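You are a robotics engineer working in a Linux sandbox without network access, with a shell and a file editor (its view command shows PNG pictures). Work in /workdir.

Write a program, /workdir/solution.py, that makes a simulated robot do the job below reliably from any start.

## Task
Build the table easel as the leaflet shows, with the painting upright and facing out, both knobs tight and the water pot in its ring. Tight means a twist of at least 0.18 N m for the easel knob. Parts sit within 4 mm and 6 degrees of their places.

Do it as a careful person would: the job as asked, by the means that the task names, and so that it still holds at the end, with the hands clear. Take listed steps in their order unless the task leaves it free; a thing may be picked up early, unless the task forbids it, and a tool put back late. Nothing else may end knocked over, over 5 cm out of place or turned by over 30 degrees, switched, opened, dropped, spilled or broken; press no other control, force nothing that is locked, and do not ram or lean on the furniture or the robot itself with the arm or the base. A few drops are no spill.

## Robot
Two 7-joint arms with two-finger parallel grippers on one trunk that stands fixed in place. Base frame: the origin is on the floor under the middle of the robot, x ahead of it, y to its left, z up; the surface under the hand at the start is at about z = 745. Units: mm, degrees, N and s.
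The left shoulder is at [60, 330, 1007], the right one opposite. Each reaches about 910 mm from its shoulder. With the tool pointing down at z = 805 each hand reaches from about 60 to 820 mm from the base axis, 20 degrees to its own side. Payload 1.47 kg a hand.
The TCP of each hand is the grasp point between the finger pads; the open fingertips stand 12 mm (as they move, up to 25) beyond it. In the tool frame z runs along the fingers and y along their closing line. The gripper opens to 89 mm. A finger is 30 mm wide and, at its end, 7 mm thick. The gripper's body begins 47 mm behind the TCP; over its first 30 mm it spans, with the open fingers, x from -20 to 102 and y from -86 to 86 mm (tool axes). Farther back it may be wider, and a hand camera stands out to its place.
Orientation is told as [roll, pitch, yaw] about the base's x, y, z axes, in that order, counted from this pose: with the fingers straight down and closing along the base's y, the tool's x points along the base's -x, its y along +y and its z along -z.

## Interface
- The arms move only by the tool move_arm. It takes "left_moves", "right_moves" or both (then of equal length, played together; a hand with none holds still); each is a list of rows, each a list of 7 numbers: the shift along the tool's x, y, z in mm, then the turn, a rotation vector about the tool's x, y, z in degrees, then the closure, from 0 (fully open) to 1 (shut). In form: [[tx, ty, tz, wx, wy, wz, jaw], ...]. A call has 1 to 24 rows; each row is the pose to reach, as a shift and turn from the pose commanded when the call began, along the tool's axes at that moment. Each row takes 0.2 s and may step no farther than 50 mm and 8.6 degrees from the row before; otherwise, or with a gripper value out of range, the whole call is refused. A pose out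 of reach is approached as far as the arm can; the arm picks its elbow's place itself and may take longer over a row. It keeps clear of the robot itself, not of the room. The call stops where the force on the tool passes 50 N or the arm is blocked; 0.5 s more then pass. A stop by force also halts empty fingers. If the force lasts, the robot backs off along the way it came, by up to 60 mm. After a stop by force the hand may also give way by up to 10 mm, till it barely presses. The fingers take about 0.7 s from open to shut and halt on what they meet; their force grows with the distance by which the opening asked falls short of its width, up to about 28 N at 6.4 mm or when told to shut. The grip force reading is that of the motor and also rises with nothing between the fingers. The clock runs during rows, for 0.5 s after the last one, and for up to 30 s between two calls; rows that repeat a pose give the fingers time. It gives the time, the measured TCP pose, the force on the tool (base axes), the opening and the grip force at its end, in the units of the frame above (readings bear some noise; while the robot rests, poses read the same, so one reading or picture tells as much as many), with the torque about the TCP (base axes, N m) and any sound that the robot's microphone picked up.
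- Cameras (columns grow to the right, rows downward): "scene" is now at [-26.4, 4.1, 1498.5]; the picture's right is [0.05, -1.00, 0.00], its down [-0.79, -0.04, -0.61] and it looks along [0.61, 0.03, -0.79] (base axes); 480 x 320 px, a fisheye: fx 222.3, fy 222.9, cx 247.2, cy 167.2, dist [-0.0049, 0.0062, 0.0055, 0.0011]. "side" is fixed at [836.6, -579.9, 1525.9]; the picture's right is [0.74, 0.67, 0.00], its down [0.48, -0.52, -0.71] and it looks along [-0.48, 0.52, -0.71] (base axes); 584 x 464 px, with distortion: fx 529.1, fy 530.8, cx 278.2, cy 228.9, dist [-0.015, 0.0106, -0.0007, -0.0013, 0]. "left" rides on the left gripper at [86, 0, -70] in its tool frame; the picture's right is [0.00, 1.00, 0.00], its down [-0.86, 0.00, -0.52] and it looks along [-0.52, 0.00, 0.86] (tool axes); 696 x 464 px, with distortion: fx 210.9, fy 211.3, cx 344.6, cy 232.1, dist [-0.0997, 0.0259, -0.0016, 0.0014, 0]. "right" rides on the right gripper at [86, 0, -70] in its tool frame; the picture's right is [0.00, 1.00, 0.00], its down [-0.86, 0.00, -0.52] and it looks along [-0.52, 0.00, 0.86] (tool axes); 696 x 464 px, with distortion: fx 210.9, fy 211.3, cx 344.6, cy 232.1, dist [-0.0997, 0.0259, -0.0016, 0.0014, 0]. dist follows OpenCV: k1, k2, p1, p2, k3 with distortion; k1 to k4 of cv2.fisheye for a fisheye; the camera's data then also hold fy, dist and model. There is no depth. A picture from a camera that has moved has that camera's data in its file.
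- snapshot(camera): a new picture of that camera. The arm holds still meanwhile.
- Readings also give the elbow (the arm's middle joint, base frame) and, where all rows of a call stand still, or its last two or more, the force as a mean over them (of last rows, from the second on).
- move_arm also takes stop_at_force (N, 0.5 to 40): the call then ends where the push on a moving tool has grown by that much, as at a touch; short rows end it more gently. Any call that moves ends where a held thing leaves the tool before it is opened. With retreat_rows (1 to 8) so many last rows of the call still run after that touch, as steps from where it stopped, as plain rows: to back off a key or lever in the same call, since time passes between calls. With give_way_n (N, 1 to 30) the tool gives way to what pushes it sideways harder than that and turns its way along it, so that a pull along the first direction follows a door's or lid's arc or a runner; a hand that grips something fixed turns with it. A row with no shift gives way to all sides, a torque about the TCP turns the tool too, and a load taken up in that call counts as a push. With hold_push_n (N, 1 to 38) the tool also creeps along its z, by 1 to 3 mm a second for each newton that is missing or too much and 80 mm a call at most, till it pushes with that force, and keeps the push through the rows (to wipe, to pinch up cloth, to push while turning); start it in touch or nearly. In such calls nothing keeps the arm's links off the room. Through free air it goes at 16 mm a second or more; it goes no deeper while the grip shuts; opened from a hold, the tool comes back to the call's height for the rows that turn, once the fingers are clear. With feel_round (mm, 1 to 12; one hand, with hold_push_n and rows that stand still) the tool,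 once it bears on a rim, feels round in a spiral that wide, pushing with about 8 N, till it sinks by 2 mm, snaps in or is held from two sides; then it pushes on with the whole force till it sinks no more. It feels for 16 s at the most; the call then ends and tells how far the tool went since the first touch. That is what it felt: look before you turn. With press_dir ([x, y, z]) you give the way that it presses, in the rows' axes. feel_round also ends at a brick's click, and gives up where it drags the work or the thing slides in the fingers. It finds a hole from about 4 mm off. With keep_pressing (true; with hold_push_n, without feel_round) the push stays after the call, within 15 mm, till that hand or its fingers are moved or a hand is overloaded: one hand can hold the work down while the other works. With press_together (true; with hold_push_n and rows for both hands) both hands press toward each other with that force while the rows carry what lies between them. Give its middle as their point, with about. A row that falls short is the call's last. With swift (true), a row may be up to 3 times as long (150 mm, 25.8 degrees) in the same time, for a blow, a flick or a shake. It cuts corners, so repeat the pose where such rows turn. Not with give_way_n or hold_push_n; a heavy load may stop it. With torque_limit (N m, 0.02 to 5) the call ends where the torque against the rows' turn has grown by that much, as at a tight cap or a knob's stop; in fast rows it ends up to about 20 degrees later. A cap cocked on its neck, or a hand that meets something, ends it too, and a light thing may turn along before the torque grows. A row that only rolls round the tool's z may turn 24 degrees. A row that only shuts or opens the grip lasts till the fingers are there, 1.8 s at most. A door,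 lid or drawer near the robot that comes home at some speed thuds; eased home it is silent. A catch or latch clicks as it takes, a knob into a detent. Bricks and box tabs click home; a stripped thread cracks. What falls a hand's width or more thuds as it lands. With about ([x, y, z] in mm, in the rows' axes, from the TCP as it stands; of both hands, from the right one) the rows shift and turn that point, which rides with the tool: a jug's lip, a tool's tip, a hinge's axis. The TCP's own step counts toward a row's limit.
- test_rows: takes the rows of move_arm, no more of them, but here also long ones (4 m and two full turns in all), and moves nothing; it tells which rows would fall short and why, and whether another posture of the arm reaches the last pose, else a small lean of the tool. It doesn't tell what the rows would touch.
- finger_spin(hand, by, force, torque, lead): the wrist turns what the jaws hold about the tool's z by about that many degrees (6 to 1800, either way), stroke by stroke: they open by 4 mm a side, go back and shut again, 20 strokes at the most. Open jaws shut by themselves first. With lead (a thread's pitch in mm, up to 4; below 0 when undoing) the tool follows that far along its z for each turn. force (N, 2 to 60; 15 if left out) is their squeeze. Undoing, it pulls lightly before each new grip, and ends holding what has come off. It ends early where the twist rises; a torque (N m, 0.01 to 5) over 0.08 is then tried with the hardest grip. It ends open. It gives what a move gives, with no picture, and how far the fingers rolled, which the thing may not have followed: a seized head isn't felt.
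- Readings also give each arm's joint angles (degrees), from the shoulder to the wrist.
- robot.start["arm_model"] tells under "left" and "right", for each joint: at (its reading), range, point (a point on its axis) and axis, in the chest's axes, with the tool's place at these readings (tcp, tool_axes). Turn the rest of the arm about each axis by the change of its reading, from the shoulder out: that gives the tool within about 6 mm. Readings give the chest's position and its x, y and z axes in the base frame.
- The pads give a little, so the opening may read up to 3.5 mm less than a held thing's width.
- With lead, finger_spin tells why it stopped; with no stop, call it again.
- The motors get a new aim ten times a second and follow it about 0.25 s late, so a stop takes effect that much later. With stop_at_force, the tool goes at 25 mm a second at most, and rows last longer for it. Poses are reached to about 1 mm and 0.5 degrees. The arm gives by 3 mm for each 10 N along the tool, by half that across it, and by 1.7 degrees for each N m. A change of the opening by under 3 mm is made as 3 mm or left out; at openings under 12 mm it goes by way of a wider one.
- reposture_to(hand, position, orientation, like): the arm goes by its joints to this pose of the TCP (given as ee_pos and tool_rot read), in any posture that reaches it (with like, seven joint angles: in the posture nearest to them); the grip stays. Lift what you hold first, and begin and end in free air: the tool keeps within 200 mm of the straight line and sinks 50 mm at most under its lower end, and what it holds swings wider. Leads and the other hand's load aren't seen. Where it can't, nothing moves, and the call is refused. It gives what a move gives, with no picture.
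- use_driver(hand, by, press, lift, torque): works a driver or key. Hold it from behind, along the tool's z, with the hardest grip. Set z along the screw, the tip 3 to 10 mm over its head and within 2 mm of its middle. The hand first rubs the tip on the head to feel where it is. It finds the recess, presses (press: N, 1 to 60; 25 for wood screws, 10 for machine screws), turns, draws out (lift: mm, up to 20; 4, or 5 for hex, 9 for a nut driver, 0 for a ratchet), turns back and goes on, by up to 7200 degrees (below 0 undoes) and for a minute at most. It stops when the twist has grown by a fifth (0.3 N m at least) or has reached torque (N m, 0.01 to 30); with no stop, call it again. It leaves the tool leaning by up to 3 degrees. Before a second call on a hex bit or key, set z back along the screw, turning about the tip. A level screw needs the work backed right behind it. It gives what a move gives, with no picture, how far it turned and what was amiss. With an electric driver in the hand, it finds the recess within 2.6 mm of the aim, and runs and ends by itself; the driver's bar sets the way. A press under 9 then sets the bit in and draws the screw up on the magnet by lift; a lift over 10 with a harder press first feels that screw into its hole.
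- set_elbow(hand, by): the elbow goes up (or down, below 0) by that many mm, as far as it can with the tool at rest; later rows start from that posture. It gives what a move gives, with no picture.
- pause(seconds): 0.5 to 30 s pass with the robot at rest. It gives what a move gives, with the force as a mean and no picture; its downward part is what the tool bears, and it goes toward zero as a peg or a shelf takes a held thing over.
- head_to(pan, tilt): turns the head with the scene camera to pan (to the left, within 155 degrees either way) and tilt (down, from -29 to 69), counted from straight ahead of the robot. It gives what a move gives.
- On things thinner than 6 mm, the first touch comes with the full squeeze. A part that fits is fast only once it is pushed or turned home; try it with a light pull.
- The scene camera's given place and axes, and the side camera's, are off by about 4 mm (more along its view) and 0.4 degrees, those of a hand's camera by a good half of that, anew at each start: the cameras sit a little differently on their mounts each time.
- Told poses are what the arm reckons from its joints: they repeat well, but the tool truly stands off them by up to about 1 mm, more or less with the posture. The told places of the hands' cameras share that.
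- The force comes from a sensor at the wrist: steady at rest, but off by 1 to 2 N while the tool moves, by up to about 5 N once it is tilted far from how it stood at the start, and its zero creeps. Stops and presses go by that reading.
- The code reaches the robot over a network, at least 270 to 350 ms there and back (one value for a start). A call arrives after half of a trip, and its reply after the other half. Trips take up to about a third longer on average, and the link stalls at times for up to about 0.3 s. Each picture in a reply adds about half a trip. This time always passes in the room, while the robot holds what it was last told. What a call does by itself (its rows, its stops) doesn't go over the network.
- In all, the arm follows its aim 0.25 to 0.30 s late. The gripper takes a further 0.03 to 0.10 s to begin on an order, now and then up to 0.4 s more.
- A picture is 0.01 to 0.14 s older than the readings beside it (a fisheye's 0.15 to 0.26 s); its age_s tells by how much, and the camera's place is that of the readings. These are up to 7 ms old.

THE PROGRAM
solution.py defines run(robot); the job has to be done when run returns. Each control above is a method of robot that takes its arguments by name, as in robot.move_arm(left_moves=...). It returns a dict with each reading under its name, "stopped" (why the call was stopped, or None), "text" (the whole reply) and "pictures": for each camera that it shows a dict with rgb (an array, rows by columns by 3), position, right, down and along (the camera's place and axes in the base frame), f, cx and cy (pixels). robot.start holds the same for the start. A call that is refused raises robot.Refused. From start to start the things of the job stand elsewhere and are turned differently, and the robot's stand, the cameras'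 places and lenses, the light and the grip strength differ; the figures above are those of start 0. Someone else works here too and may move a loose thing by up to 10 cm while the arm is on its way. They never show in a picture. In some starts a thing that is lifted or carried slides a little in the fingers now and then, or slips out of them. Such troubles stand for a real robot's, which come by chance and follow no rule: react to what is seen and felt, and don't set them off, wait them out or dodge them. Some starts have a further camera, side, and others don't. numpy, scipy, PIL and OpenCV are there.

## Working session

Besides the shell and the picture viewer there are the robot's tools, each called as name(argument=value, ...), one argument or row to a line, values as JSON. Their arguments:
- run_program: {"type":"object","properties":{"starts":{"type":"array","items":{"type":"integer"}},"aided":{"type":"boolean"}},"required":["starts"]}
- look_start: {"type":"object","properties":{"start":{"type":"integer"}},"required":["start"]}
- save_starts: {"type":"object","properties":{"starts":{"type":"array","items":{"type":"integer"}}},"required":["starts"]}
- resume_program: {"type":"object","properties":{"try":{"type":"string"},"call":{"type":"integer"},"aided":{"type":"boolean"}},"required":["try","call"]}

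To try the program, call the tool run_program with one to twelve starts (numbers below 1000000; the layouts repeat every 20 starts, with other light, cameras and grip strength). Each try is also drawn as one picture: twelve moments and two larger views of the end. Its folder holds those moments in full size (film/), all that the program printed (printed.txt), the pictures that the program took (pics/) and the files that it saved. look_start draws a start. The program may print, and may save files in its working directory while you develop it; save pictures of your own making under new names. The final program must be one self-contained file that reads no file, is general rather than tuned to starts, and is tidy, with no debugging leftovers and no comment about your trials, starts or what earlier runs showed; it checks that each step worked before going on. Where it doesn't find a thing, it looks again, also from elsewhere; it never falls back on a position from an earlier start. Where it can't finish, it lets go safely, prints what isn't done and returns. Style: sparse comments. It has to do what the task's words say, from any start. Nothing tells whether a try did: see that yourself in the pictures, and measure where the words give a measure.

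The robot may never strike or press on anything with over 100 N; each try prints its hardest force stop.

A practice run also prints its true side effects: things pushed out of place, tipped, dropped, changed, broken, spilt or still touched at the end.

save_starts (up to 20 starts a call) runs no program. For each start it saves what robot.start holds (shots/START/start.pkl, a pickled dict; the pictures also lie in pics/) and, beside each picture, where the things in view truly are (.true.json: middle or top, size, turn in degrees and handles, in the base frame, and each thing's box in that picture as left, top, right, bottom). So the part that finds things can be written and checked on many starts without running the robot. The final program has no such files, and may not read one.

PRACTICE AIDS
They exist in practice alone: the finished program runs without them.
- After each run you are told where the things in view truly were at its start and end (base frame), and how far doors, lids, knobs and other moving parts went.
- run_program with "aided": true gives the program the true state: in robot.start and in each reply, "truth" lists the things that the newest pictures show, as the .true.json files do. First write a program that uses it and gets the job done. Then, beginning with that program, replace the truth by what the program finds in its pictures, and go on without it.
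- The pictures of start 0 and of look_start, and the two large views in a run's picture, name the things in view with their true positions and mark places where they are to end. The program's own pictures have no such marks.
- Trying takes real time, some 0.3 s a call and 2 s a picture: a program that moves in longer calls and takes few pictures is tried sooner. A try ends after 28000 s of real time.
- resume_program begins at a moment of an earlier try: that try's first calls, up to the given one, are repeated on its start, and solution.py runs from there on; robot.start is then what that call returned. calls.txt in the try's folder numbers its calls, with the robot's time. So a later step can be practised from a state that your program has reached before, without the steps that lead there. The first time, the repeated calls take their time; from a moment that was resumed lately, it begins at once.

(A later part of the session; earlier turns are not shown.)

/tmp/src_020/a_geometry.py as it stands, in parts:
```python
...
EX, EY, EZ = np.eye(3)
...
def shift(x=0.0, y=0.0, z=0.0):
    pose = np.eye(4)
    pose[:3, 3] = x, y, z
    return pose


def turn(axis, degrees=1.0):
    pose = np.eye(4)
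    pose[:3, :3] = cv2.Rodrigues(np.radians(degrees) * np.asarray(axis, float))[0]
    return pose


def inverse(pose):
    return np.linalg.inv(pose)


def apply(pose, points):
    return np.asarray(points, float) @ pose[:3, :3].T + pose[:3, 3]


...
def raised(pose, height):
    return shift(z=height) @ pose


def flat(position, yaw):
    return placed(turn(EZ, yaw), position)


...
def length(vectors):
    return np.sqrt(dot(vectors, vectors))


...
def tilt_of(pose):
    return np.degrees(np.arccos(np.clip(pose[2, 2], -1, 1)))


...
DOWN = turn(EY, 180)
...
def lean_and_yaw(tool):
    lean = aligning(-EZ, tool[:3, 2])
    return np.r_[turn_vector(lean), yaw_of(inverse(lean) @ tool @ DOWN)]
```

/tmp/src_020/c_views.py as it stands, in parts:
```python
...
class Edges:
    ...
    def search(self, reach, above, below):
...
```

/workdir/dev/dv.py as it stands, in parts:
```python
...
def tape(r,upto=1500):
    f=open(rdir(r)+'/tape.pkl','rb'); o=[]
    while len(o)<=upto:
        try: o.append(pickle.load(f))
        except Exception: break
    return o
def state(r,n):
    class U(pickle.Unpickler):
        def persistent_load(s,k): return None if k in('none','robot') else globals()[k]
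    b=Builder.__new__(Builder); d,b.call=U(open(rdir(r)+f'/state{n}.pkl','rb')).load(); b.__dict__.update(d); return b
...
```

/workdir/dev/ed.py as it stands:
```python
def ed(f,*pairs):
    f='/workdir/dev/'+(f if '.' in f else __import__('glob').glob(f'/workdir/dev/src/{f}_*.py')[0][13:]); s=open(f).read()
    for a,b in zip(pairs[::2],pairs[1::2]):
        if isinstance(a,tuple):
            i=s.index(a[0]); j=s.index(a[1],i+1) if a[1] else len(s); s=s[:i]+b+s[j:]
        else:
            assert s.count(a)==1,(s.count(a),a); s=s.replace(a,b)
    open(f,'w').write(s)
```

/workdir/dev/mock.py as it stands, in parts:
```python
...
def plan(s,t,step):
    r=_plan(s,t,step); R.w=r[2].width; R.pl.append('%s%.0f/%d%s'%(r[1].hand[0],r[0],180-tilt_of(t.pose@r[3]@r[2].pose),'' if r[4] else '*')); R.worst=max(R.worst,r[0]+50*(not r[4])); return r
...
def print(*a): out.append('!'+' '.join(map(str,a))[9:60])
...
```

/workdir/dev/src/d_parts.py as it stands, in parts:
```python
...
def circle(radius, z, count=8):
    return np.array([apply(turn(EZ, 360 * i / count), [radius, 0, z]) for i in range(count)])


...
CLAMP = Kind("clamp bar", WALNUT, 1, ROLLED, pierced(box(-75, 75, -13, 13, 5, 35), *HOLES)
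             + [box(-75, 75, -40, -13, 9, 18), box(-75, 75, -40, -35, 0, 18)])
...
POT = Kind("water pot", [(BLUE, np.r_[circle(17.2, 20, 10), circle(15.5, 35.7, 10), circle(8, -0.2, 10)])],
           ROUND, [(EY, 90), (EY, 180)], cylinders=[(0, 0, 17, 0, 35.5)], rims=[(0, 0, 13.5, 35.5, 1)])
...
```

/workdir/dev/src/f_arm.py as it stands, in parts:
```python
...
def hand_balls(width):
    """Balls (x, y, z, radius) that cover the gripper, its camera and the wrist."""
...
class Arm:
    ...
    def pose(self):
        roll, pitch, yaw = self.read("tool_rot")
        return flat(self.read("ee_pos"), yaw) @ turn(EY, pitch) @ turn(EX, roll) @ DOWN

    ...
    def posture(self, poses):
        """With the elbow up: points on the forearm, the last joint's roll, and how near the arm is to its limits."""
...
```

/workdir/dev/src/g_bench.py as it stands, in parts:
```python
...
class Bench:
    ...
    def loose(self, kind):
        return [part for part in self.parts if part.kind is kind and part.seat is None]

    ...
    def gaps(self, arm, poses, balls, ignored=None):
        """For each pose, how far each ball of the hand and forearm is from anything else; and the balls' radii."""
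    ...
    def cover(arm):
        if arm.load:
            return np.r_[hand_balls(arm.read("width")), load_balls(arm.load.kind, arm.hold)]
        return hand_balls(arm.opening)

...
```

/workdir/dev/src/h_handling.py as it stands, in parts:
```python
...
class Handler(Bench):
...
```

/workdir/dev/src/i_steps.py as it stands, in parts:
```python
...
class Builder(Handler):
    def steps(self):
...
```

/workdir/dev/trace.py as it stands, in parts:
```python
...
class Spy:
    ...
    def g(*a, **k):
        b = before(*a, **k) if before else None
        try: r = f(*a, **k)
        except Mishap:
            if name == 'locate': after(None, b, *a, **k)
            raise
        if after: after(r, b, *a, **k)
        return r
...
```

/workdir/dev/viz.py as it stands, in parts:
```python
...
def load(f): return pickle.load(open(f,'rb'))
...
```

```bash
cd /workdir/dev; python3 - <<'E'
from ed import ed
ed('h','if high[1] - low[1] < 60 else []','if high[1] - low[1] < 68 else []',
 'self.cover(arm))[0].min(1), 2)','self.cover(arm))[0].min(1), 6)')
E
cat > t25.py <<'E'
from dv import *
b=state('23_83',272)
for t in b.parts: print(t.kind.name if hasattr(t.kind,'name') else '?', t.middle, round(tilt_of(t.pose)), t.seat is not None)
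cl=b.loose(CLAMP)[0]; st=[s for s in b.steps() if s.kind is CLAMP][0]
t0=time.time(); r=b.plan(cl,st); print(r[0], r[1].hand, r[2][1:], lean_and_yaw(cl.pose@r[3]@r[2].pose), r[4], time.time()-t0)
b=state('23_99',505)
arm=[a for a in b.arms if a.load]
print([(a.hand,a.load and a.load.kind.name) for a in b.arms])
if arm:
    arm=arm[0]; start=arm.aim
    for slant in np.r_[[EZ], circle(0.6, 1)]:
        way=np.array([shift(*h*slant)@start for h in np.arange(0,130,10)])
        print(slant, b.gaps(arm,way,b.cover(arm))[0].min(1).round(1))
E
python3 t25.py; cat mock.py
```

```text
base [531.42  22.82 759.42] 0 False
upright [536.95 -33.35 869.93] 0 True
upright [553.87  74.98 869.89] 0 True
painting [523.54  24.07 866.92] 0 True
import glob,sys,pickle,time
import os; os.chdir('/workdir'); sys.path.insert(0,'/workdir'); from tr import truth
for _f in sorted(glob.glob('/workdir/dev/src/*.py')): exec(compile(open(_f).read(),_f,'exec'))
np.set_printoptions(suppress=True,linewidth=200,precision=0)
NM={'base':BASE,'upright':UPRIGHT,'painting':PAINTING,'ledge':LEDGE,'bar':CLAMP,'rail':RAIL,'block':RISER,'pot':POT,'knob':KNOB}
def alltruth(n):
    s=n%20; T=truth(s)
    for f in glob.glob(f'/workdir/runs/01[23]_start{s}/*1.pkl'): T+=pickle.load(open(f,'rb'))['truth']
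    T=[dict(t) for t in {(t['name'],*t['centre']):t for t in T}.values()]
    for t in T:
        if n//20%2: t['centre']=[t['centre'][0],-t['centre'][1],t['centre'][2]]; t['yaw']=180-t.get('yaw',0)
        if n//40%2 and t['name'].endswith('base'): t['yaw']+=180
    return T
class Robot:
    Refused=ZeroDivisionError
    def __init__(s,n):
        s.n=n; s.start=pickle.load(open(f'/workdir/shots/{n%20}/start.pkl','rb')); s.st=dict(s.start); s.t=0; s.warn=[]
    def move_arm(s,**kw):
        h='left' if 'left_moves' in kw else 'right'; arm=s.b.arms[h=='right']; a=arm.pose; roll=arm.roll; prev=np.eye(4)
        for r in kw[h+'_moves']:
            d=placed(turn(r[3:6]),r[:3]); assert distance(d,prev)<=50 and (angle_between(d,prev)<=8.6 or (angle_between(d,prev)<=24 and distance(d,prev)<1e-3)),(distance(d,prev),angle_between(d,prev)); prev=d
            p=a@d; _,ro,lim=arm.posture(p[None]); old=roll; roll+=wrap(ro[0]-roll)
            if s.t>12 and (abs(roll)>163 or lim[0,:4].max()>=1): s.warn.append((int(roll),int(lim[0].argmax())))
        s.t+=.2*len(kw[h+'_moves'])+.85
        st=s.st=dict(s.st); st[h+'_ee_pos']=p[:3,3]; st[h+'_tool_rot']=Rotation.from_matrix((p@DOWN)[:3,:3]).as_euler('xyz',degrees=True); st[h+'_joint angles']=[0]*6+[roll*arm.sense]
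        st[h+'_width']=max(88.8*(1-r[6]),s.w if r[6]>.99 else 0); st['stopped']=None; return st
    def snapshot(s,camera): return s.st
    def set_elbow(s,**k): return s.st
def survey(b):
    for arm in b.arms: b.park(arm)
    b.fixtures=[]
    for t in alltruth(R.n):
        n=t['name'].split()[-1]
        if n in NM:
            k=NM[n]; p=flat(t['centre'],t['yaw'])@turn(EY,round(t['tilt']/90)*90)@shift(*-k.middle); b.parts.append(Thing(k,p,.7))
        if n=='board': b.boards.append(Thing(BOARD,flat([*t['centre'][:2],745],t['yaw'])))
        if n=='leaflet': b.fixtures.append(Thing(LEAFLET,flat(t['centre'],t['yaw'])@shift(0,-96,-133)@turn(EX,62)))
        if n=='t-shirt': b.fixtures.append(Thing(Obstacle([box(-80,80,-90,115,0,75)]),shift(*t['centre'][:2],745)))
    b.parts+=[Thing(SLOT,p.pose) for p in b.loose(PAINTING)]
    a,c=[u.pose[:3,3] for u in b.loose(UPRIGHT)]; b.parts.append(Thing(HOLDER,flat([*(a+c)[:2]/2,753],heading(a-c))))
    b.spots=[p for p in lattice([box(330,760,-480,480,745,745)],48) if all(gap_to(BOARD.hull,apply(inverse(o.pose),[p]))>45 for o in b.boards)]+[apply(o.pose,[x,y,8]) for o in b.boards for x in range(-80,81,40) for y in (-62,62)]
    return True
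Bench.survey=survey
fit=lambda shape,pose,*a,**k:pose; likeness=lambda *a,**k:(.7,1); agreement=lambda *a,**k:(.8,100); polish=lambda t,*a,**k:t; sweep=lambda s,p,*a:p[0]
View=lambda *a:type('V',(),{'blockers':[],'pose':np.eye(4)})()
Chart=lambda *a:type('C',(),{'top':np.zeros(1),'find':lambda *a:[]})()
Arm.follow_load=lambda a,*b:setattr(a.load,'pose',a.pose@a.hold)
Builder.screw_on=lambda s,arm,home: arm.put(home)
Builder.press_home=lambda s,arm,home,f=0: arm.put(home)
_plan=Handler.plan; _do=persist
def plan(s,t,step):
    r=_plan(s,t,step); R.w=r[2].width; R.pl.append('%s%.0f/%d%s'%(r[1].hand[0],r[0],180-tilt_of(t.pose@r[3]@r[2].pose),'' if r[4] else '*')); R.worst=max(R.worst,r[0]+50*(not r[4])); return r
def persist(f,*a):
    R.pl=[]; R.warn=[]; R.worst=0
    try: _do(f,*a)
    finally:
        if a and (R.warn or R.worst>9): out.append(a[0].kind.name[:2]+':'+','.join(R.pl[1::2][:3] or R.pl[:1])+(str(R.warn[0]) if R.warn else ''))
Handler.plan=plan
_init=Bench.__init__; _park=Bench.park
def init(s,r): _init(s,r); r.b=s
def park(s,a):
    try: _park(s,a)
    except Mishap: out.append('PARK'); raise
Bench.__init__=init; Bench.park=park
import builtins
def print(*a): out.append('!'+' '.join(map(str,a))[9:60])
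if __name__=='__main__':
  for n in eval(sys.argv[1]):
    R=Robot(n); R.w=0; out=[]; t0=time.time()
    run(R)
    if len(out)>1: builtins.print(n,*dict.fromkeys(o for o in out if 'is built' not in o),flush=True)Traceback (most recent call last):
  File "/workdir/dev/t25.py", line 3, in <module>
    for t in b.parts: print(t.kind.name if hasattr(t.kind,'name') else '?', t.middle, round(tilt_of(t.pose)), t.seat is not None)
                                                                            ^^^^^^^^
  File "/workdir/dev/src/d_parts.py", line 45, in middle
    return apply(self.pose, self.kind.middle)
                            ^^^^^^^^^^^^^^^^
AttributeError: 'Obstacle' object has no attribute 'middle'
```

```bash
cd /workdir/dev; sed -i '3d' t25.py; python3 t25.py
```

```text
123.49667291369673 right (np.float64(62.02664116708475), np.float64(82.02664116708475), np.float64(10.355793834626986), 0) [14.85  2.09  0.   98.01] False 2.433429002761841
[('left', None), ('right', None)]
```

```bash
cd /workdir/dev; cat > t25.py <<'E'
from dv import *
b=state('23_83',272)
cl=b.loose(CLAMP)[0]; st=[s for s in b.steps() if s.kind is CLAMP][0]
print(cl.middle, cl.pose)
r=b.plan(cl,st); arm=r[1]; g=r[2]; tool=cl.pose@r[3]@g.pose
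for lee in (0,16,30):
    ways=np.array([tool@shift(z=-k) for k in (0,12,30,65)]+[raised(tool,45)])
    balls=hand_balls(g.opening-lee)
    gaps,rad=b.gaps(arm,ways,balls,cl); print(lee,gaps.min(1),gaps.argmin(1),arm.posture(ways)[2].max(1))
    i=gaps[0].argmin(); print(apply(tool,balls[i,:3]) if i<len(balls) else 'link')
for f in b.fixtures: print(f.pose[:3,3], f.kind.bounds.ravel())
E
python3 t25.py; cd ..; ./lg 23_99 495 520 m
```

```text
[ 700.03 -137.69  757.41] [[   0.14   -0.88   -0.45  695.95]
 [  -0.99   -0.12   -0.06 -138.25]
 [   0.      0.45   -0.89  779.13]
 [   0.      0.      0.      1.  ]]
0 [-28.6  -23.37 -15.53  -0.29  -7.47] [31 31 31 31 31] [0.01 0.02 0.03 0.07 0.05]
[ 770.26 -156.05  818.76]
16 [-23.64 -18.41 -10.57   4.67  -2.51] [31 31 31 31 31] [0.01 0.02 0.03 0.07 0.05]
[ 762.16 -155.94  814.14]
30 [-18.71 -13.49  -5.65   9.6    2.41] [31 31 31 31 31] [0.01 0.02 0.03 0.07 0.05]
[ 755.13 -156.19  811.4 ]
[717.5  34.5 745. ] [-235.  -10. -200.  235.  305.   10.]
[  0.   0. 745.] [ 571. -613.    0.  737. -429.   75.]
498 r 11 {5} [310.1 -159.8 799.6] [0.2 -25.1 -174.2] w 54 
502 HELD 0.43/0.52 TRUE d[0.7 0.3 0.8] y-69 t0
503 DROP water pot [473.1 -37.6 817.5]
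505 !! Held up: the water pot slipped out of the fingers.
505 PLAN 1.5 right g1 [20.9 13.3 0 122.9] True
512 LOCATE [-32.4 -13.9 -11.6] water pot [440.3 -51.5 759.5] y118 t90 m0.48 TRUE d[0.3 -0.5 -2.5] y30 t90
512 PLAN 13.2 right g9 [26.6 14 0 117.7] False
516 r 11 {5} [444.8 -59.5 776] [0 -30 119.4] w 53.6 
520 HELD 0.55/0.64 TRUE d[0.4 0.1 -1.5] y29 t90
```

```bash
cd /workdir/dev; cat rs.py | head -30; cat > t25.py <<'E'
from dv import *
b=state('23_99',518)
arm=b.arms[1]; pot=b.loose(POT)[0]
print(arm.load, pot.middle)
if not arm.load: arm.load=pot; arm.hold=inverse(arm.aim)@pot.pose
start=arm.aim
for slant in np.r_[[EZ], circle(0.6, 1)]:
    way=np.array([shift(*h*slant)@start for h in np.arange(0,130,10)])
    print(slant, b.gaps(arm,way,b.cover(arm))[0].min(1).round(1))
E
timeout 500 python3 rs.py 23_99 518 | tail -3; python3 t25.py
```

```text
import sys,pickle,cv2,warnings,os; warnings.simplefilter('ignore')
r=sys.argv[1]; a,b=r.split('_'); d=f'/workdir/runs/{int(a):03d}_start{b}'; CALL=int(sys.argv[2])
LOGFILE='/dev/null'
exec(open(d+'/solution.py').read())
step=max(n for n in range(11) if os.path.exists(d+f'/state{n}.pkl') and restore(None,d+f'/state{n}.pkl') and _N[0]<=CALL)
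f=open(d+'/tape.pkl','rb'); N=[-1]
def nxt():
    n,k,q=pickle.load(f); N[0]+=1
    for p in q['pictures'].values(): p['rgb']=cv2.imdecode(p['rgb'],1)
    return n,q
class R(Spy):
    class Refused(Exception): pass
    start=nxt()[1]
    def __init__(s): pass
    def __getattr__(s,name):
        def call(**k):
            n,q=nxt(); assert n==name,(n,name,N); return q
        return call
B=restore(R(),d+f'/state{step}.pkl')
while N[0]<_N[0]: pickle.load(f); N[0]+=1
drops=[int(l.split()[0][1:]) for l in open(d+'/log.txt') if '] DROP' in l]
_d=_drive.__defaults__[0]
def drive(s,arm,goal):
    if arm.load and (N[0]+1 in drops or N[0]+2 in drops) and not any(0<=N[0]-x<4 for x in drops):
        while N[0]-1 not in drops: arm.reply=nxt()[1]
        arm.aim=arm.pose; arm.play([arm.aim])
    return _d(s,arm,goal)
Bench.drive=drive
st=restore(None,d+'/state0.pkl').steps()[step]
while N[0]<CALL:
[505] the water pot slipped out of the fingers
None [ 473.18 -129.99  769.93]
[0. 0. 1.] [-0.6  9.4 19.4 26.6 33.4 41.3 49.8 50.  50.  50.  50.  50.  50. ]
[0.6 0.  1. ] [-0.6  9.4 13.8 18.3 26.3 35.4 45.  50.  50.  50.  50.  50.  50. ]
[0.42 0.42 1.  ] [-0.6  9.4 19.4 28.4 37.  46.7 50.  50.  50.  50.  50.  50.  50. ]
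[0.  0.6 1. ] [-0.6  9.4 19.4 29.4 39.4 49.4 48.  45.4 45.2 47.5 46.9 43.2 35.7]
[-0.42  0.42  1.  ] [-0.6  9.4 19.4 29.4 39.4 49.4 48.  45.4 45.2 47.4 45.2 41.  36.8]
[-0.6  0.   1. ] [-0.6  9.4 19.4 29.4 39.4 49.4 50.  50.  50.  50.  50.  50.  50. ]
[-0.42 -0.42  1.  ] [-0.6  9.4 19.4 29.4 39.4 49.4 50.  50.  50.  50.  50.  50.  50. ]
[-0.  -0.6  1. ] [-0.6  9.4 17.5 22.9 30.3 38.7 47.6 50.  50.  50.  50.  50.  50. ]
[ 0.42 -0.42  1.  ] [-0.6  9.4 11.3 15.3 23.2 32.6 42.5 50.  50.  50.  50.  50.  50. ]
```

```bash
cd /workdir/dev; cat > t25.py <<'E'
from dv import *
b=state('23_99',505)
arm=b.arms[1]; pot=b.loose(POT)[0]
for q in (90,-90):
    pot.pose=flat([440.3,-51.5,762],118)@turn(EY,q)@shift(*-POT.middle)
    arm.aim=flat([444.8,-59.5,776],119.4)@turn(EY,-30)@DOWN; arm.reply=dict(arm.reply); arm.reply['right_width']=33
    arm.load=pot; arm.hold=inverse(arm.aim)@pot.pose
    start=arm.aim
    for slant in np.r_[[EZ], circle(0.6, 1)]:
        way=np.array([shift(*h*slant)@start for h in np.arange(0,130,10)])
        print(slant, b.gaps(arm,way,b.cover(arm))[0].min(1).round(1))
E
python3 t25.py
```

```text
[0. 0. 1.] [-0.5  7.2  0.5 -0.9 -0.9 -0.9 -0.9  2.4 10.8 15.  15.  15.  15. ]
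[0.6 0.  1. ] [-0.5  7.1  4.5  8.6 11.9 16.4 22.9 32.1 40.8 50.  50.  50.  50. ]
[0.42 0.42 1.  ] [-0.5  2.9 -1.1 -1.9 -1.4  3.5 10.7 19.3 23.1 27.3 23.6 22.3 23.3]
[0.  0.6 1. ] [ -0.5   1.2  -4.1 -11.4 -11.5 -11.6 -10.9 -10.9 -11.  -11.  -11.3 -11.4 -17.2]
[-0.42  0.42  1.  ] [ -0.5   3.   -4.1 -13.5 -11.5 -12.9 -13.4 -15.  -12.1 -14.9 -19.8 -19.3 -23.5]
[-0.6  0.   1. ] [-0.5  7.3 -4.  -8.9 -7.1 -8.7 -7.3 -4.9  4.6  6.3  8.8 12.9 13. ]
[-0.42 -0.42  1.  ] [-0.5  8.7  1.7  3.8  6.3  9.6 15.8 22.4 28.3 36.4 45.7 50.  50. ]
[-0.  -0.6  1. ] [-0.5  9.5  9.2 13.1 18.2 23.7 29.2 35.7 43.9 50.  50.  50.  50. ]
[ 0.42 -0.42  1.  ] [-0.5  9.5  9.3 14.3 20.  25.8 31.7 38.3 46.6 50.  50.  50.  50. ]
[0. 0. 1.] [-0.5  7.2  0.5 -0.9 -0.9 -0.9 -0.9  2.4 10.8 15.  15.  15.  15. ]
[0.6 0.  1. ] [-0.5  7.1  4.5  8.6 11.9 16.4 22.9 32.1 40.8 50.  50.  50.  50. ]
[0.42 0.42 1.  ] [-0.5  2.9 -1.1 -1.9 -1.4  3.5 10.7 19.3 23.1 27.3 23.6 22.3 23.3]
[0.  0.6 1. ] [ -0.5   1.2  -4.1 -11.4 -11.5 -11.6 -10.9 -10.9 -11.  -11.  -11.3 -11.4 -17.2]
[-0.42  0.42  1.  ] [ -0.5   3.   -4.1 -13.5 -11.5 -12.9 -13.4 -15.  -12.1 -14.9 -19.8 -19.3 -23.5]
[-0.6  0.   1. ] [-0.5  7.3 -4.  -8.9 -7.1 -8.7 -7.3 -4.9  4.6  6.3  8.8 12.9 13. ]
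[-0.42 -0.42  1.  ] [-0.5  8.7  1.7  3.8  6.3  9.6 15.8 22.4 28.3 36.4 45.7 50.  50. ]
[-0.  -0.6  1. ] [-0.5  9.5  9.2 13.1 18.2 23.7 29.2 35.7 43.9 50.  50.  50.  50. ]
[ 0.42 -0.42  1.  ] [-0.5  9.5  9.3 14.3 20.  25.8 31.7 38.3 46.6 50.  50.  50.  50. ]
```

```bash
cd /workdir/dev; python3 - <<'E'
from ed import ed
ed('mock.py',"Handler.plan=plan\n","""Handler.plan=plan
_lift=Handler.lift
def lift(s,arm):
    a=arm.aim; _lift(s,arm)
    if length((arm.aim-a)[:2,3])>3: out.append('SLANT'+arm.load.kind.name[:3])
Handler.lift=lift
""")
E
(timeout 560 python3 mock.py 'range(20)' > /tmp/m1.txt 2>&1 &) ; timeout 560 python3 mock3.py 'range(0,60)' | tail -15; cat /tmp/m1.txt
```

```text
9 water pot 1 [385.  -5. 762.] ok ['l8/14*', 'l0/0*', 'r1/25'] 5s
0 kn:l11/30*,r0/0
1 kn:r9/15*,r0/0 kn:l11/29*,r0/0
2 kn:r1/15*,r0/0
3 kn:r0/0*,r1/0
5 kn:r9/15*,r0/0
10 kn:l2/15*,l0/0/workdir/dev/src/f_arm.py:114: UserWarning: Gimbal lock detected. Setting third angle to zero since it is not possible to uniquely determine all angles.
  self.call(self.robot.move_arm, **{self.hand + "_moves": rows.tolist()}, **limits)
```

```bash
cd /workdir; ./lg 22_61 385 425 M | head -40; sleep 60; cat /tmp/m1.txt | grep -v -i -e gimbal -e self.call
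```

```text
385 r 4 [453.4 -89.3 1008.3] [0.1 0.1 132.9] w 27.8 
386 r 4 [453.3 -89.2 1008.3] [0.1 0.1 128.3] w 27.8 
387 r 1 [453.3 -89.2 1008.3] [0.1 0.1 127.8] w 40.3 
388 r 3 [454.2 -89.3 1042.1] [0.1 0.1 127.8] w 40.3 
390 r 4 [344.8 -74.8 1041.4] [0.2 0 127.7] w 88.8 
391 BASE True [0.3 -0.4 -0][0 0 -0.2] 0.80 207 TRUE d[-0.2 0 0.5] y-98 t0
391 ACCEPT? [-0.5 -0.1 -0.9] t0 merits 0.74 0.76 TRUE d[0 0.1 0.1] y-85 t0
391 DONE knob [453 -89.4 990] y-98 t0 m0.84 TRUE d[0 -0.4 1] y-85 t0
391 === STEP 9 knob [-55 14 232] cpu 52
391 PLAN 10.8 left g9 [-30.1 9 0 75.4] False
392 LOCATE [0 0 0] knob [273.1 -419.8 758.7] y-134.9 t1.8 m0.00 TRUE d[1.1 1.2 1.7] y152 t0
392 !! Held up: the knob is no longer where it was.
393 r 14 [251.9 -529.7 1060.6] [0.2 0 -179.8] w 88.8 
394 r set_ 0 {'hand': 'right', 'by': 300} [252.4 -529 1061.3] [0.1 0 -179.8] w 88.8 
395 l 6 [345.3 375.1 1044.8] [-0.3 0.2 179.8] w 88.4 
397 l 4 [475.2 415.4 1045] [-0.3 0.1 179.8] w 88.4 
399 l 10 [534.6 105 1044.6] [-0.4 0.2 179.9] w 88.4 
401 l 8 [274.7 154.9 1044.4] [-0.2 0.1 179.9] w 88.4 
403 l 12 [250.8 529.4 1059.7] [0.1 0 179.9] w 88.4 
404 l set_ 0 {'hand': 'left', 'by': 300} [250.7 528.9 1060] [0.1 0 179.9] w 88.4 
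405 r 6 [254.3 -386 1045.5] [-0.1 0.1 -179.9] w 88.8 
407 r 10 [555.1 -396.1 1044.3] [-0.1 -0.1 -179.9] w 88.8 
409 r 8 [495 -176.3 1045.4] [0 0.1 -180] w 88.8 
411 r 6 [315.4 -115.4 1045.5] [-0.1 0.1 -179.9] w 88.8 
412 STOCK knob [272.5 -420.2 758] y7.5 t4.7 m0.67 TRUE d[0.5 0.8 1] y152 t0
412 PLAN 11.4 right g9 [21.7 22 0 126.3] False
413 r 10 [231.7 -450.5 992.7] [-0.2 -0.1 126.1] w 88.8 
415 r 4 [294.5 -366 953] [0.2 0.1 126.3] w 88.8 
417 r 4 [308 -467.9 953.5] [0 0.1 126.2] w 88.8 
418 LOCATE [-0.4 0.1 -1.8] knob [272.1 -420.1 756.2] y-28.9 t0 m0.77 TRUE d[0.1 0.9 -0.8] y152 t0
418 PLAN 11.1 left g9 [-29.1 7.2 0 76.1] False
419 r 10 [249.7 -529.8 1059.6] [0 0.1 -179.8] w 88.8 
420 r set_ 0 {'hand': 'right', 'by': 300} [250 -529.5 1059.4] [0 0 -179.9] w 88.8 
421 l 24 [279.1 -248.2 862.6] [7.1 24.9 92.6] w 48.5 
422 l 4 [283 -377.8 829.8] [0.2 29.8 76.3] w 48.5 
424 l 1 [282.2 -383.6 822.7] [0.3 29.8 76.4] w 48.5 
425 l 11 {5} [275.2 -409.8 774.7] [0.3 29.8 76.4] w 48.5 
0 kn:l11/30*,r0/0
1 kn:r9/15*,r0/0 kn:l11/29*,r0/0
2 kn:r1/15*,r0/0
3 kn:r0/0*,r1/0
5 kn:r9/15*,r0/0
10 kn:l2/15*,l0/0
16 kn:r0/15*,r0/0
19 kn:l10/15*,l1/0
```

```bash
cd /workdir; ls runs | tr '\n' ' '; grep -l "" runs/*/log.txt | while read f; do grep -H "LOCATE.*knob \[ 2[0-9][0-9]" $f | head -1 | cut -c1-150; done
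```

```text
002_start0 003_start2 004_start2 005_start2 006_start2 007_start2 008_start2 009_start2 010_start2 011_start2 012_start0 012_start1 012_start2 012_start3 012_start4 012_start5 012_start6 012_start7 012_start8 012_start9 013_start10 013_start11 013_start13 013_start16 013_start17 013_start18 013_start19 014_start1 015_start1 015_start16 015_start3 015_start8 016_start20 016_start22 016_start23 016_start25 016_start27 016_start31 016_start36 016_start39 017_start20 018_start25 019_start25 020_start41 020_start44 020_start46 020_start48 020_start49 020_start52 020_start54 020_start57 021_start40 021_start46 021_start48 021_start49 021_start50 021_start53 021_start54 021_start57 022_start61 022_start65 022_start66 022_start72 022_start73 022_start74 022_start75 022_start78 023_start80 023_start82 023_start83 023_start87 023_start88 023_start90 023_start96 023_start99 runs/015_start1/log.txt:[335 629s] LOCATE [-1.2 -1.5 -0.9] knob [ 271.2 -420.2  757.7] y-0.4 t3.2 m0.71 TRUE d[-0.8  0.8  0.7] y152.0 t0
runs/015_start8/log.txt:[236 450s] LOCATE [-0.4  0.4 -0.7] knob [ 290.8 -338.9  755.9] y151.1 t3.4 m0.82 TRUE d[-0.2 -0.9 -1.1] y11.0 t0
runs/016_start20/log.txt:[369 695s] LOCATE [-1.8 -0.3 -2. ] knob [ 271.7 -421.4  755.9] y-21.1 t0.0 m0.74 TRUE d[-0.3  0.6 -1.1] y-166.0 t0
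runs/016_start27/log.txt:[365 688s] LOCATE [-124.4 -133.2   25.4] knob [ 214.1 -291.1  782.7] y-165.1 t91.0 m0.29 TRUE d[-253.9  220.9   25.7] y-55.0 
runs/020_start41/log.txt:[353 668s] LOCATE [-0.  -0.4  1. ] knob [ 271.9 -421.3  756.6] y28.2 t0.0 m0.79 TRUE d[-0.1 -0.3 -0.4] y152.0 t0
runs/021_start46/log.txt:[291 534s] LOCATE [ 0.2 -0.3 -0. ] knob [ 296.6 -281.5  758. ] y-0.1 t0.0 m0.79 TRUE d[-0.4  1.5 -1. ] y-88.0 t8
runs/021_start48/log.txt:[609 1222s] LOCATE [-0.5  0.5 -0.2] knob [ 290.6 -338.9  756.5] y-28.0 t0.0 m0.85 TRUE d[-0.4 -0.9 -0.5] y11.0 t0
runs/022_start61/log.txt:[392 717s] LOCATE [0. 0. 0.] knob [ 273.1 -419.8  758.7] y-134.9 t1.8 m0.00 TRUE d[1.1 1.2 1.7] y152.0 t0
runs/022_start66/log.txt:[399 727s] LOCATE [ 1.2 -0.4 -0.8] knob [ 297.4 -282.3  756.6] y35.5 t0.0 m0.71 TRUE d[ 0.4  0.7 -2.4] y-88.0 t8
runs/022_start74/log.txt:[386 715s] LOCATE [0.2 0.4 0.8] knob [ 290.  -244.4  758.2] y121.7 t0.0 m0.84 TRUE d[-0.   0.6  1.2] y-41.0 t0
runs/022_start78/log.txt:[267 503s] LOCATE [-1.2 -0.1  0.2] knob [ 262.3 -243.5  765.1] y-27.6 t0.0 m0.78 TRUE d[-0.7  0.5  0.1] y68.0 t0
runs/023_start80/log.txt:[484 983s] LOCATE [ 0.2 -0.3 -1.8] knob [ 272.8 -422.6  754.9] y0.1 t0.0 m0.65 TRUE d[ 0.8 -0.6 -2.1] y-166.0 t0
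runs/023_start88/log.txt:[289 552s] LOCATE [-0.8 -0.6  0.1] knob [ 291.8 -338.5  756.8] y-94.4 t0.0 m0.73 TRUE d[ 0.8 -0.5 -0.2] y11.0 t0
runs/023_start90/log.txt:[483 1012s] LOCATE [-0.5  1.2  0.2] knob [ 221.  -243.2  757.4] y172.5 t180.0 m0.44 TRUE d[-0.  -0.2  0.4] y-89.0 t180
runs/023_start99/log.txt:[371 716s] LOCATE [-1.  -0.9 -6.5] knob [ 274.9 -372.1  752.3] y-135.0 t0.0 m0.80 TRUE d[ 0.9 -0.1 -4.7] y-73.0 t0
```

```bash
cd /workdir; ./lg 20_41 349 362 j | cut -c1-150; echo; ./lg 23_80 478 510 m | cut -c1-140; python3 - <<'E'
import sys; sys.path.insert(0,'dev')
from dv import *
for i in range(350,362):
    n,k,q=tape('20_41')[i]
    if 'right_elbow' in q: print(i,q['right_ee_pos'],q['right_joint angles'],q['right_elbow'])
E
```

```text
349 BASE True [0.5 0.4 -0.1][0 0 0.1] 0.79 241 TRUE d[-0.1 -0.6 0.5] y-98 t0
349 ACCEPT? [-0.7 -0.1 -1.1] t0 merits 0.73 0.73 TRUE d[-0.7 -0.4 -0.1] y-140 t0
349 DONE knob [453.2 -90.1 990] y-97.8 t0 m0.78 TRUE d[-0.8 -1.1 1] y-140 t0
349 === STEP 9 knob [-55 14 232] cpu 45
349 PLAN 1 right g0 [-1.2 0.3 0 -165.3] True
350 r 14 [285.6 -469.7 919.9] [-0.1 -0.1 -165.2] w 88.8 J [-33 71 -16] 
352 r 4 [230.9 -380.2 920.1] [0.3 -0.1 -165.4] w 88.8 J [-22 82 -7] 
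353 LOCATE [0 -0.4 1] knob [271.9 -421.3 756.6] y28.2 t0 m0.79 TRUE d[-0.1 -0.3 -0.4] y152 t0
353 PLAN 0.9 right g0 [0 0 0 58.2] True
354 r 22 [272.4 -421.3 839.7] [0.1 -0.2 58.2] w 48 J [-2 46 100] 
356 r 1 [271.9 -421.3 829.8] [0.1 -0.2 58.4] w 48 J [-2 43 100] 
357 r 12 {5} [272.1 -421.1 774.9] [0.1 -0.2 58.4] w 48 J [-2 25 100] 
358 r 1 [272 -421.1 775] [0 -0.2 58.4] w 28 J [-2 25 100] 
360 r 4 [271.9 -420.5 820] [0 -0.2 58.4] w 28 J [-2 40 99] 
361 r 24 [486.2 -211.6 1042.4] [0 0 166.7] w 28 J [0 74 28] 
362 r 15 [516.7 -27.5 1042.8] [0.2 -0.1 -97.5] w 28 J [-4 79 -46] 

480 BASE True [-0.4 -0.5 -0][0 0 -0.1] 0.71 191 TRUE d[1.3 0.3 0.8] y175 t0
480 ACCEPT? [1.6 0.4 -2.8] t0 merits 0.67 0.66 TRUE d[-0.2 -0.7 -1.5] y-11 t0
480 DONE knob [389.4 -23.4 990.3] y175.5 t0 m0.65 TRUE d[1.4 -0.4 1.3] y-11 t0
480 === STEP 9 knob [-55 14 232] cpu 95
480 PLAN 10.7 right g9 [20.6 20.3 0 133] False
484 LOCATE [0.2 -0.3 -1.8] knob [272.8 -422.6 754.9] y0.1 t0 m0.65 TRUE d[0.8 -0.6 -2.1] y-166 t0
484 PLAN 11.8 right g9 [-15 26 0 -149.9] False
488 r 12 {5} [282.3 -418.1 774] [0 -30 -151.4] w 48.8 
492 HELD 0.62/0.43 TRUE d[-0.3 -0.3 -2] y-166 t0
494 HELD 0.47/0.43 TRUE d[0.3 0.6 -1.7] y75 t0
495 r 13 {2.5} [473.5 -191.4 809.4] [0.2 -30.2 89.7] w 28 
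496 r 19 {2.5} [473.7 -192.1 781.9] [0.2 -30.1 89.7] w 28 TOUCH
498 PLAN 0 right g0 [0 0 0 90] True
502 LOCATE [1.7 -0.9 -3.8] knob [474.4 -180.9 761.7] y90.8 t0 m0.76 TRUE d[0.4 0.1 -3.3] y76 t0
502 PLAN 0.1 right g0 [0 0 0 90.8] True
506 r 11 {5} [474.6 -180.9 781.4] [-0.2 0.3 91.6] w 48 
510 HELD 0.77/0.54 TRUE d[0.1 0.3 -2.1] y76 t0
350 [285.6, -469.7, 919.9] [13.7, -52.1, -40.8, 156.8, -33.0, 71.0, -16.9] [-132.9, -411.9, 1218.0]
352 [230.9, -380.2, 920.1] [11.2, -71.9, -23.0, 169.2, -22.4, 82.0, -7.7] [-195.0, -401.2, 1144.1]
354 [272.4, -421.3, 839.7] [-20.7, -39.7, -3.4, 173.1, -2.7, 46.6, 100.3] [-78.0, -281.0, 1266.1]
356 [271.9, -421.3, 829.8] [-20.8, -37.7, -3.5, 174.0, -2.8, 43.8, 100.1] [-70.0, -284.0, 1270.9]
357 [272.1, -421.1, 774.9] [-20.8, -22.1, -3.5, 176.8, -2.7, 25.3, 100.0] [1.1, -311.0, 1297.8]
358 [272.0, -421.1, 775.0] [-20.8, -22.1, -3.5, 176.8, -2.7, 25.4, 100.0] [1.1, -311.0, 1297.8]
360 [271.9, -420.5, 820.0] [-21.1, -35.6, -2.9, 174.9, -2.3, 40.7, 99.9] [-59.9, -286.1, 1276.1]
361 [486.2, -211.6, 1042.4] [10.9, -7.2, 4.3, 112.4, 0.5, 74.8, 28.4] [73.9, -323.0, 1304.1]
```

```bash
cd /workdir; grep -h -o "would meet[a-z ']*" runs/*/log.txt | sort | uniq -c; grep -h "would meet" runs/*/log.txt | cut -c1-260 | awk 'NR%3==1' | head -12
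```

```text
(no output)
```

```bash
cd /workdir; cat > dev/t26.py <<'E'
import pickle,glob,re,collections
C=collections.Counter()
for f in sorted(glob.glob('/workdir/runs/0[12]*/tape.pkl')):
    h=open(f,'rb'); i=0; seen=set()
    while True:
        try: n,k,q=pickle.load(h)
        except Exception: break
        m=re.search(r"[^.\n]*(would meet|fell short|falls short|own body|itself)[^.\n]*",q.get('text',''))
        if m and n=='move_arm':
            hand='left' if 'left_moves' in k else 'right'; key=re.sub(r'[\d.]+','N',m.group(0))[-70:]
            if key not in seen: print(f[14:26],i,hand,q[hand+'_ee_pos'],q[hand+'_tool_rot'],key)
            seen.add(key)
        i+=1
E
python3 dev/t26.py
```

```text
015_start8/t 15673 right [399.4, -131.4, 1014.6] [1.2, 1.2, -32.1] arm can: row N (row N: the arm would meet the robot's body; short by N
020_start41/ 496 right [315.5, 179.7, 797.9] [0.1, 39.8, 179.2] he arm can: row N (row N: the arm would meet the other arm; short by N
021_start48/ 754 right [370.3, 186.3, 795.5] [0.3, 58.1, 150.2] he arm can: row N (row N: the arm would meet the other arm; short by N
021_start54/ 242 left [305.1, -54.4, 933.9] [-43.6, 41.1, 157.8] he arm can: row N (row N: the arm would meet the other arm; short by N
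```

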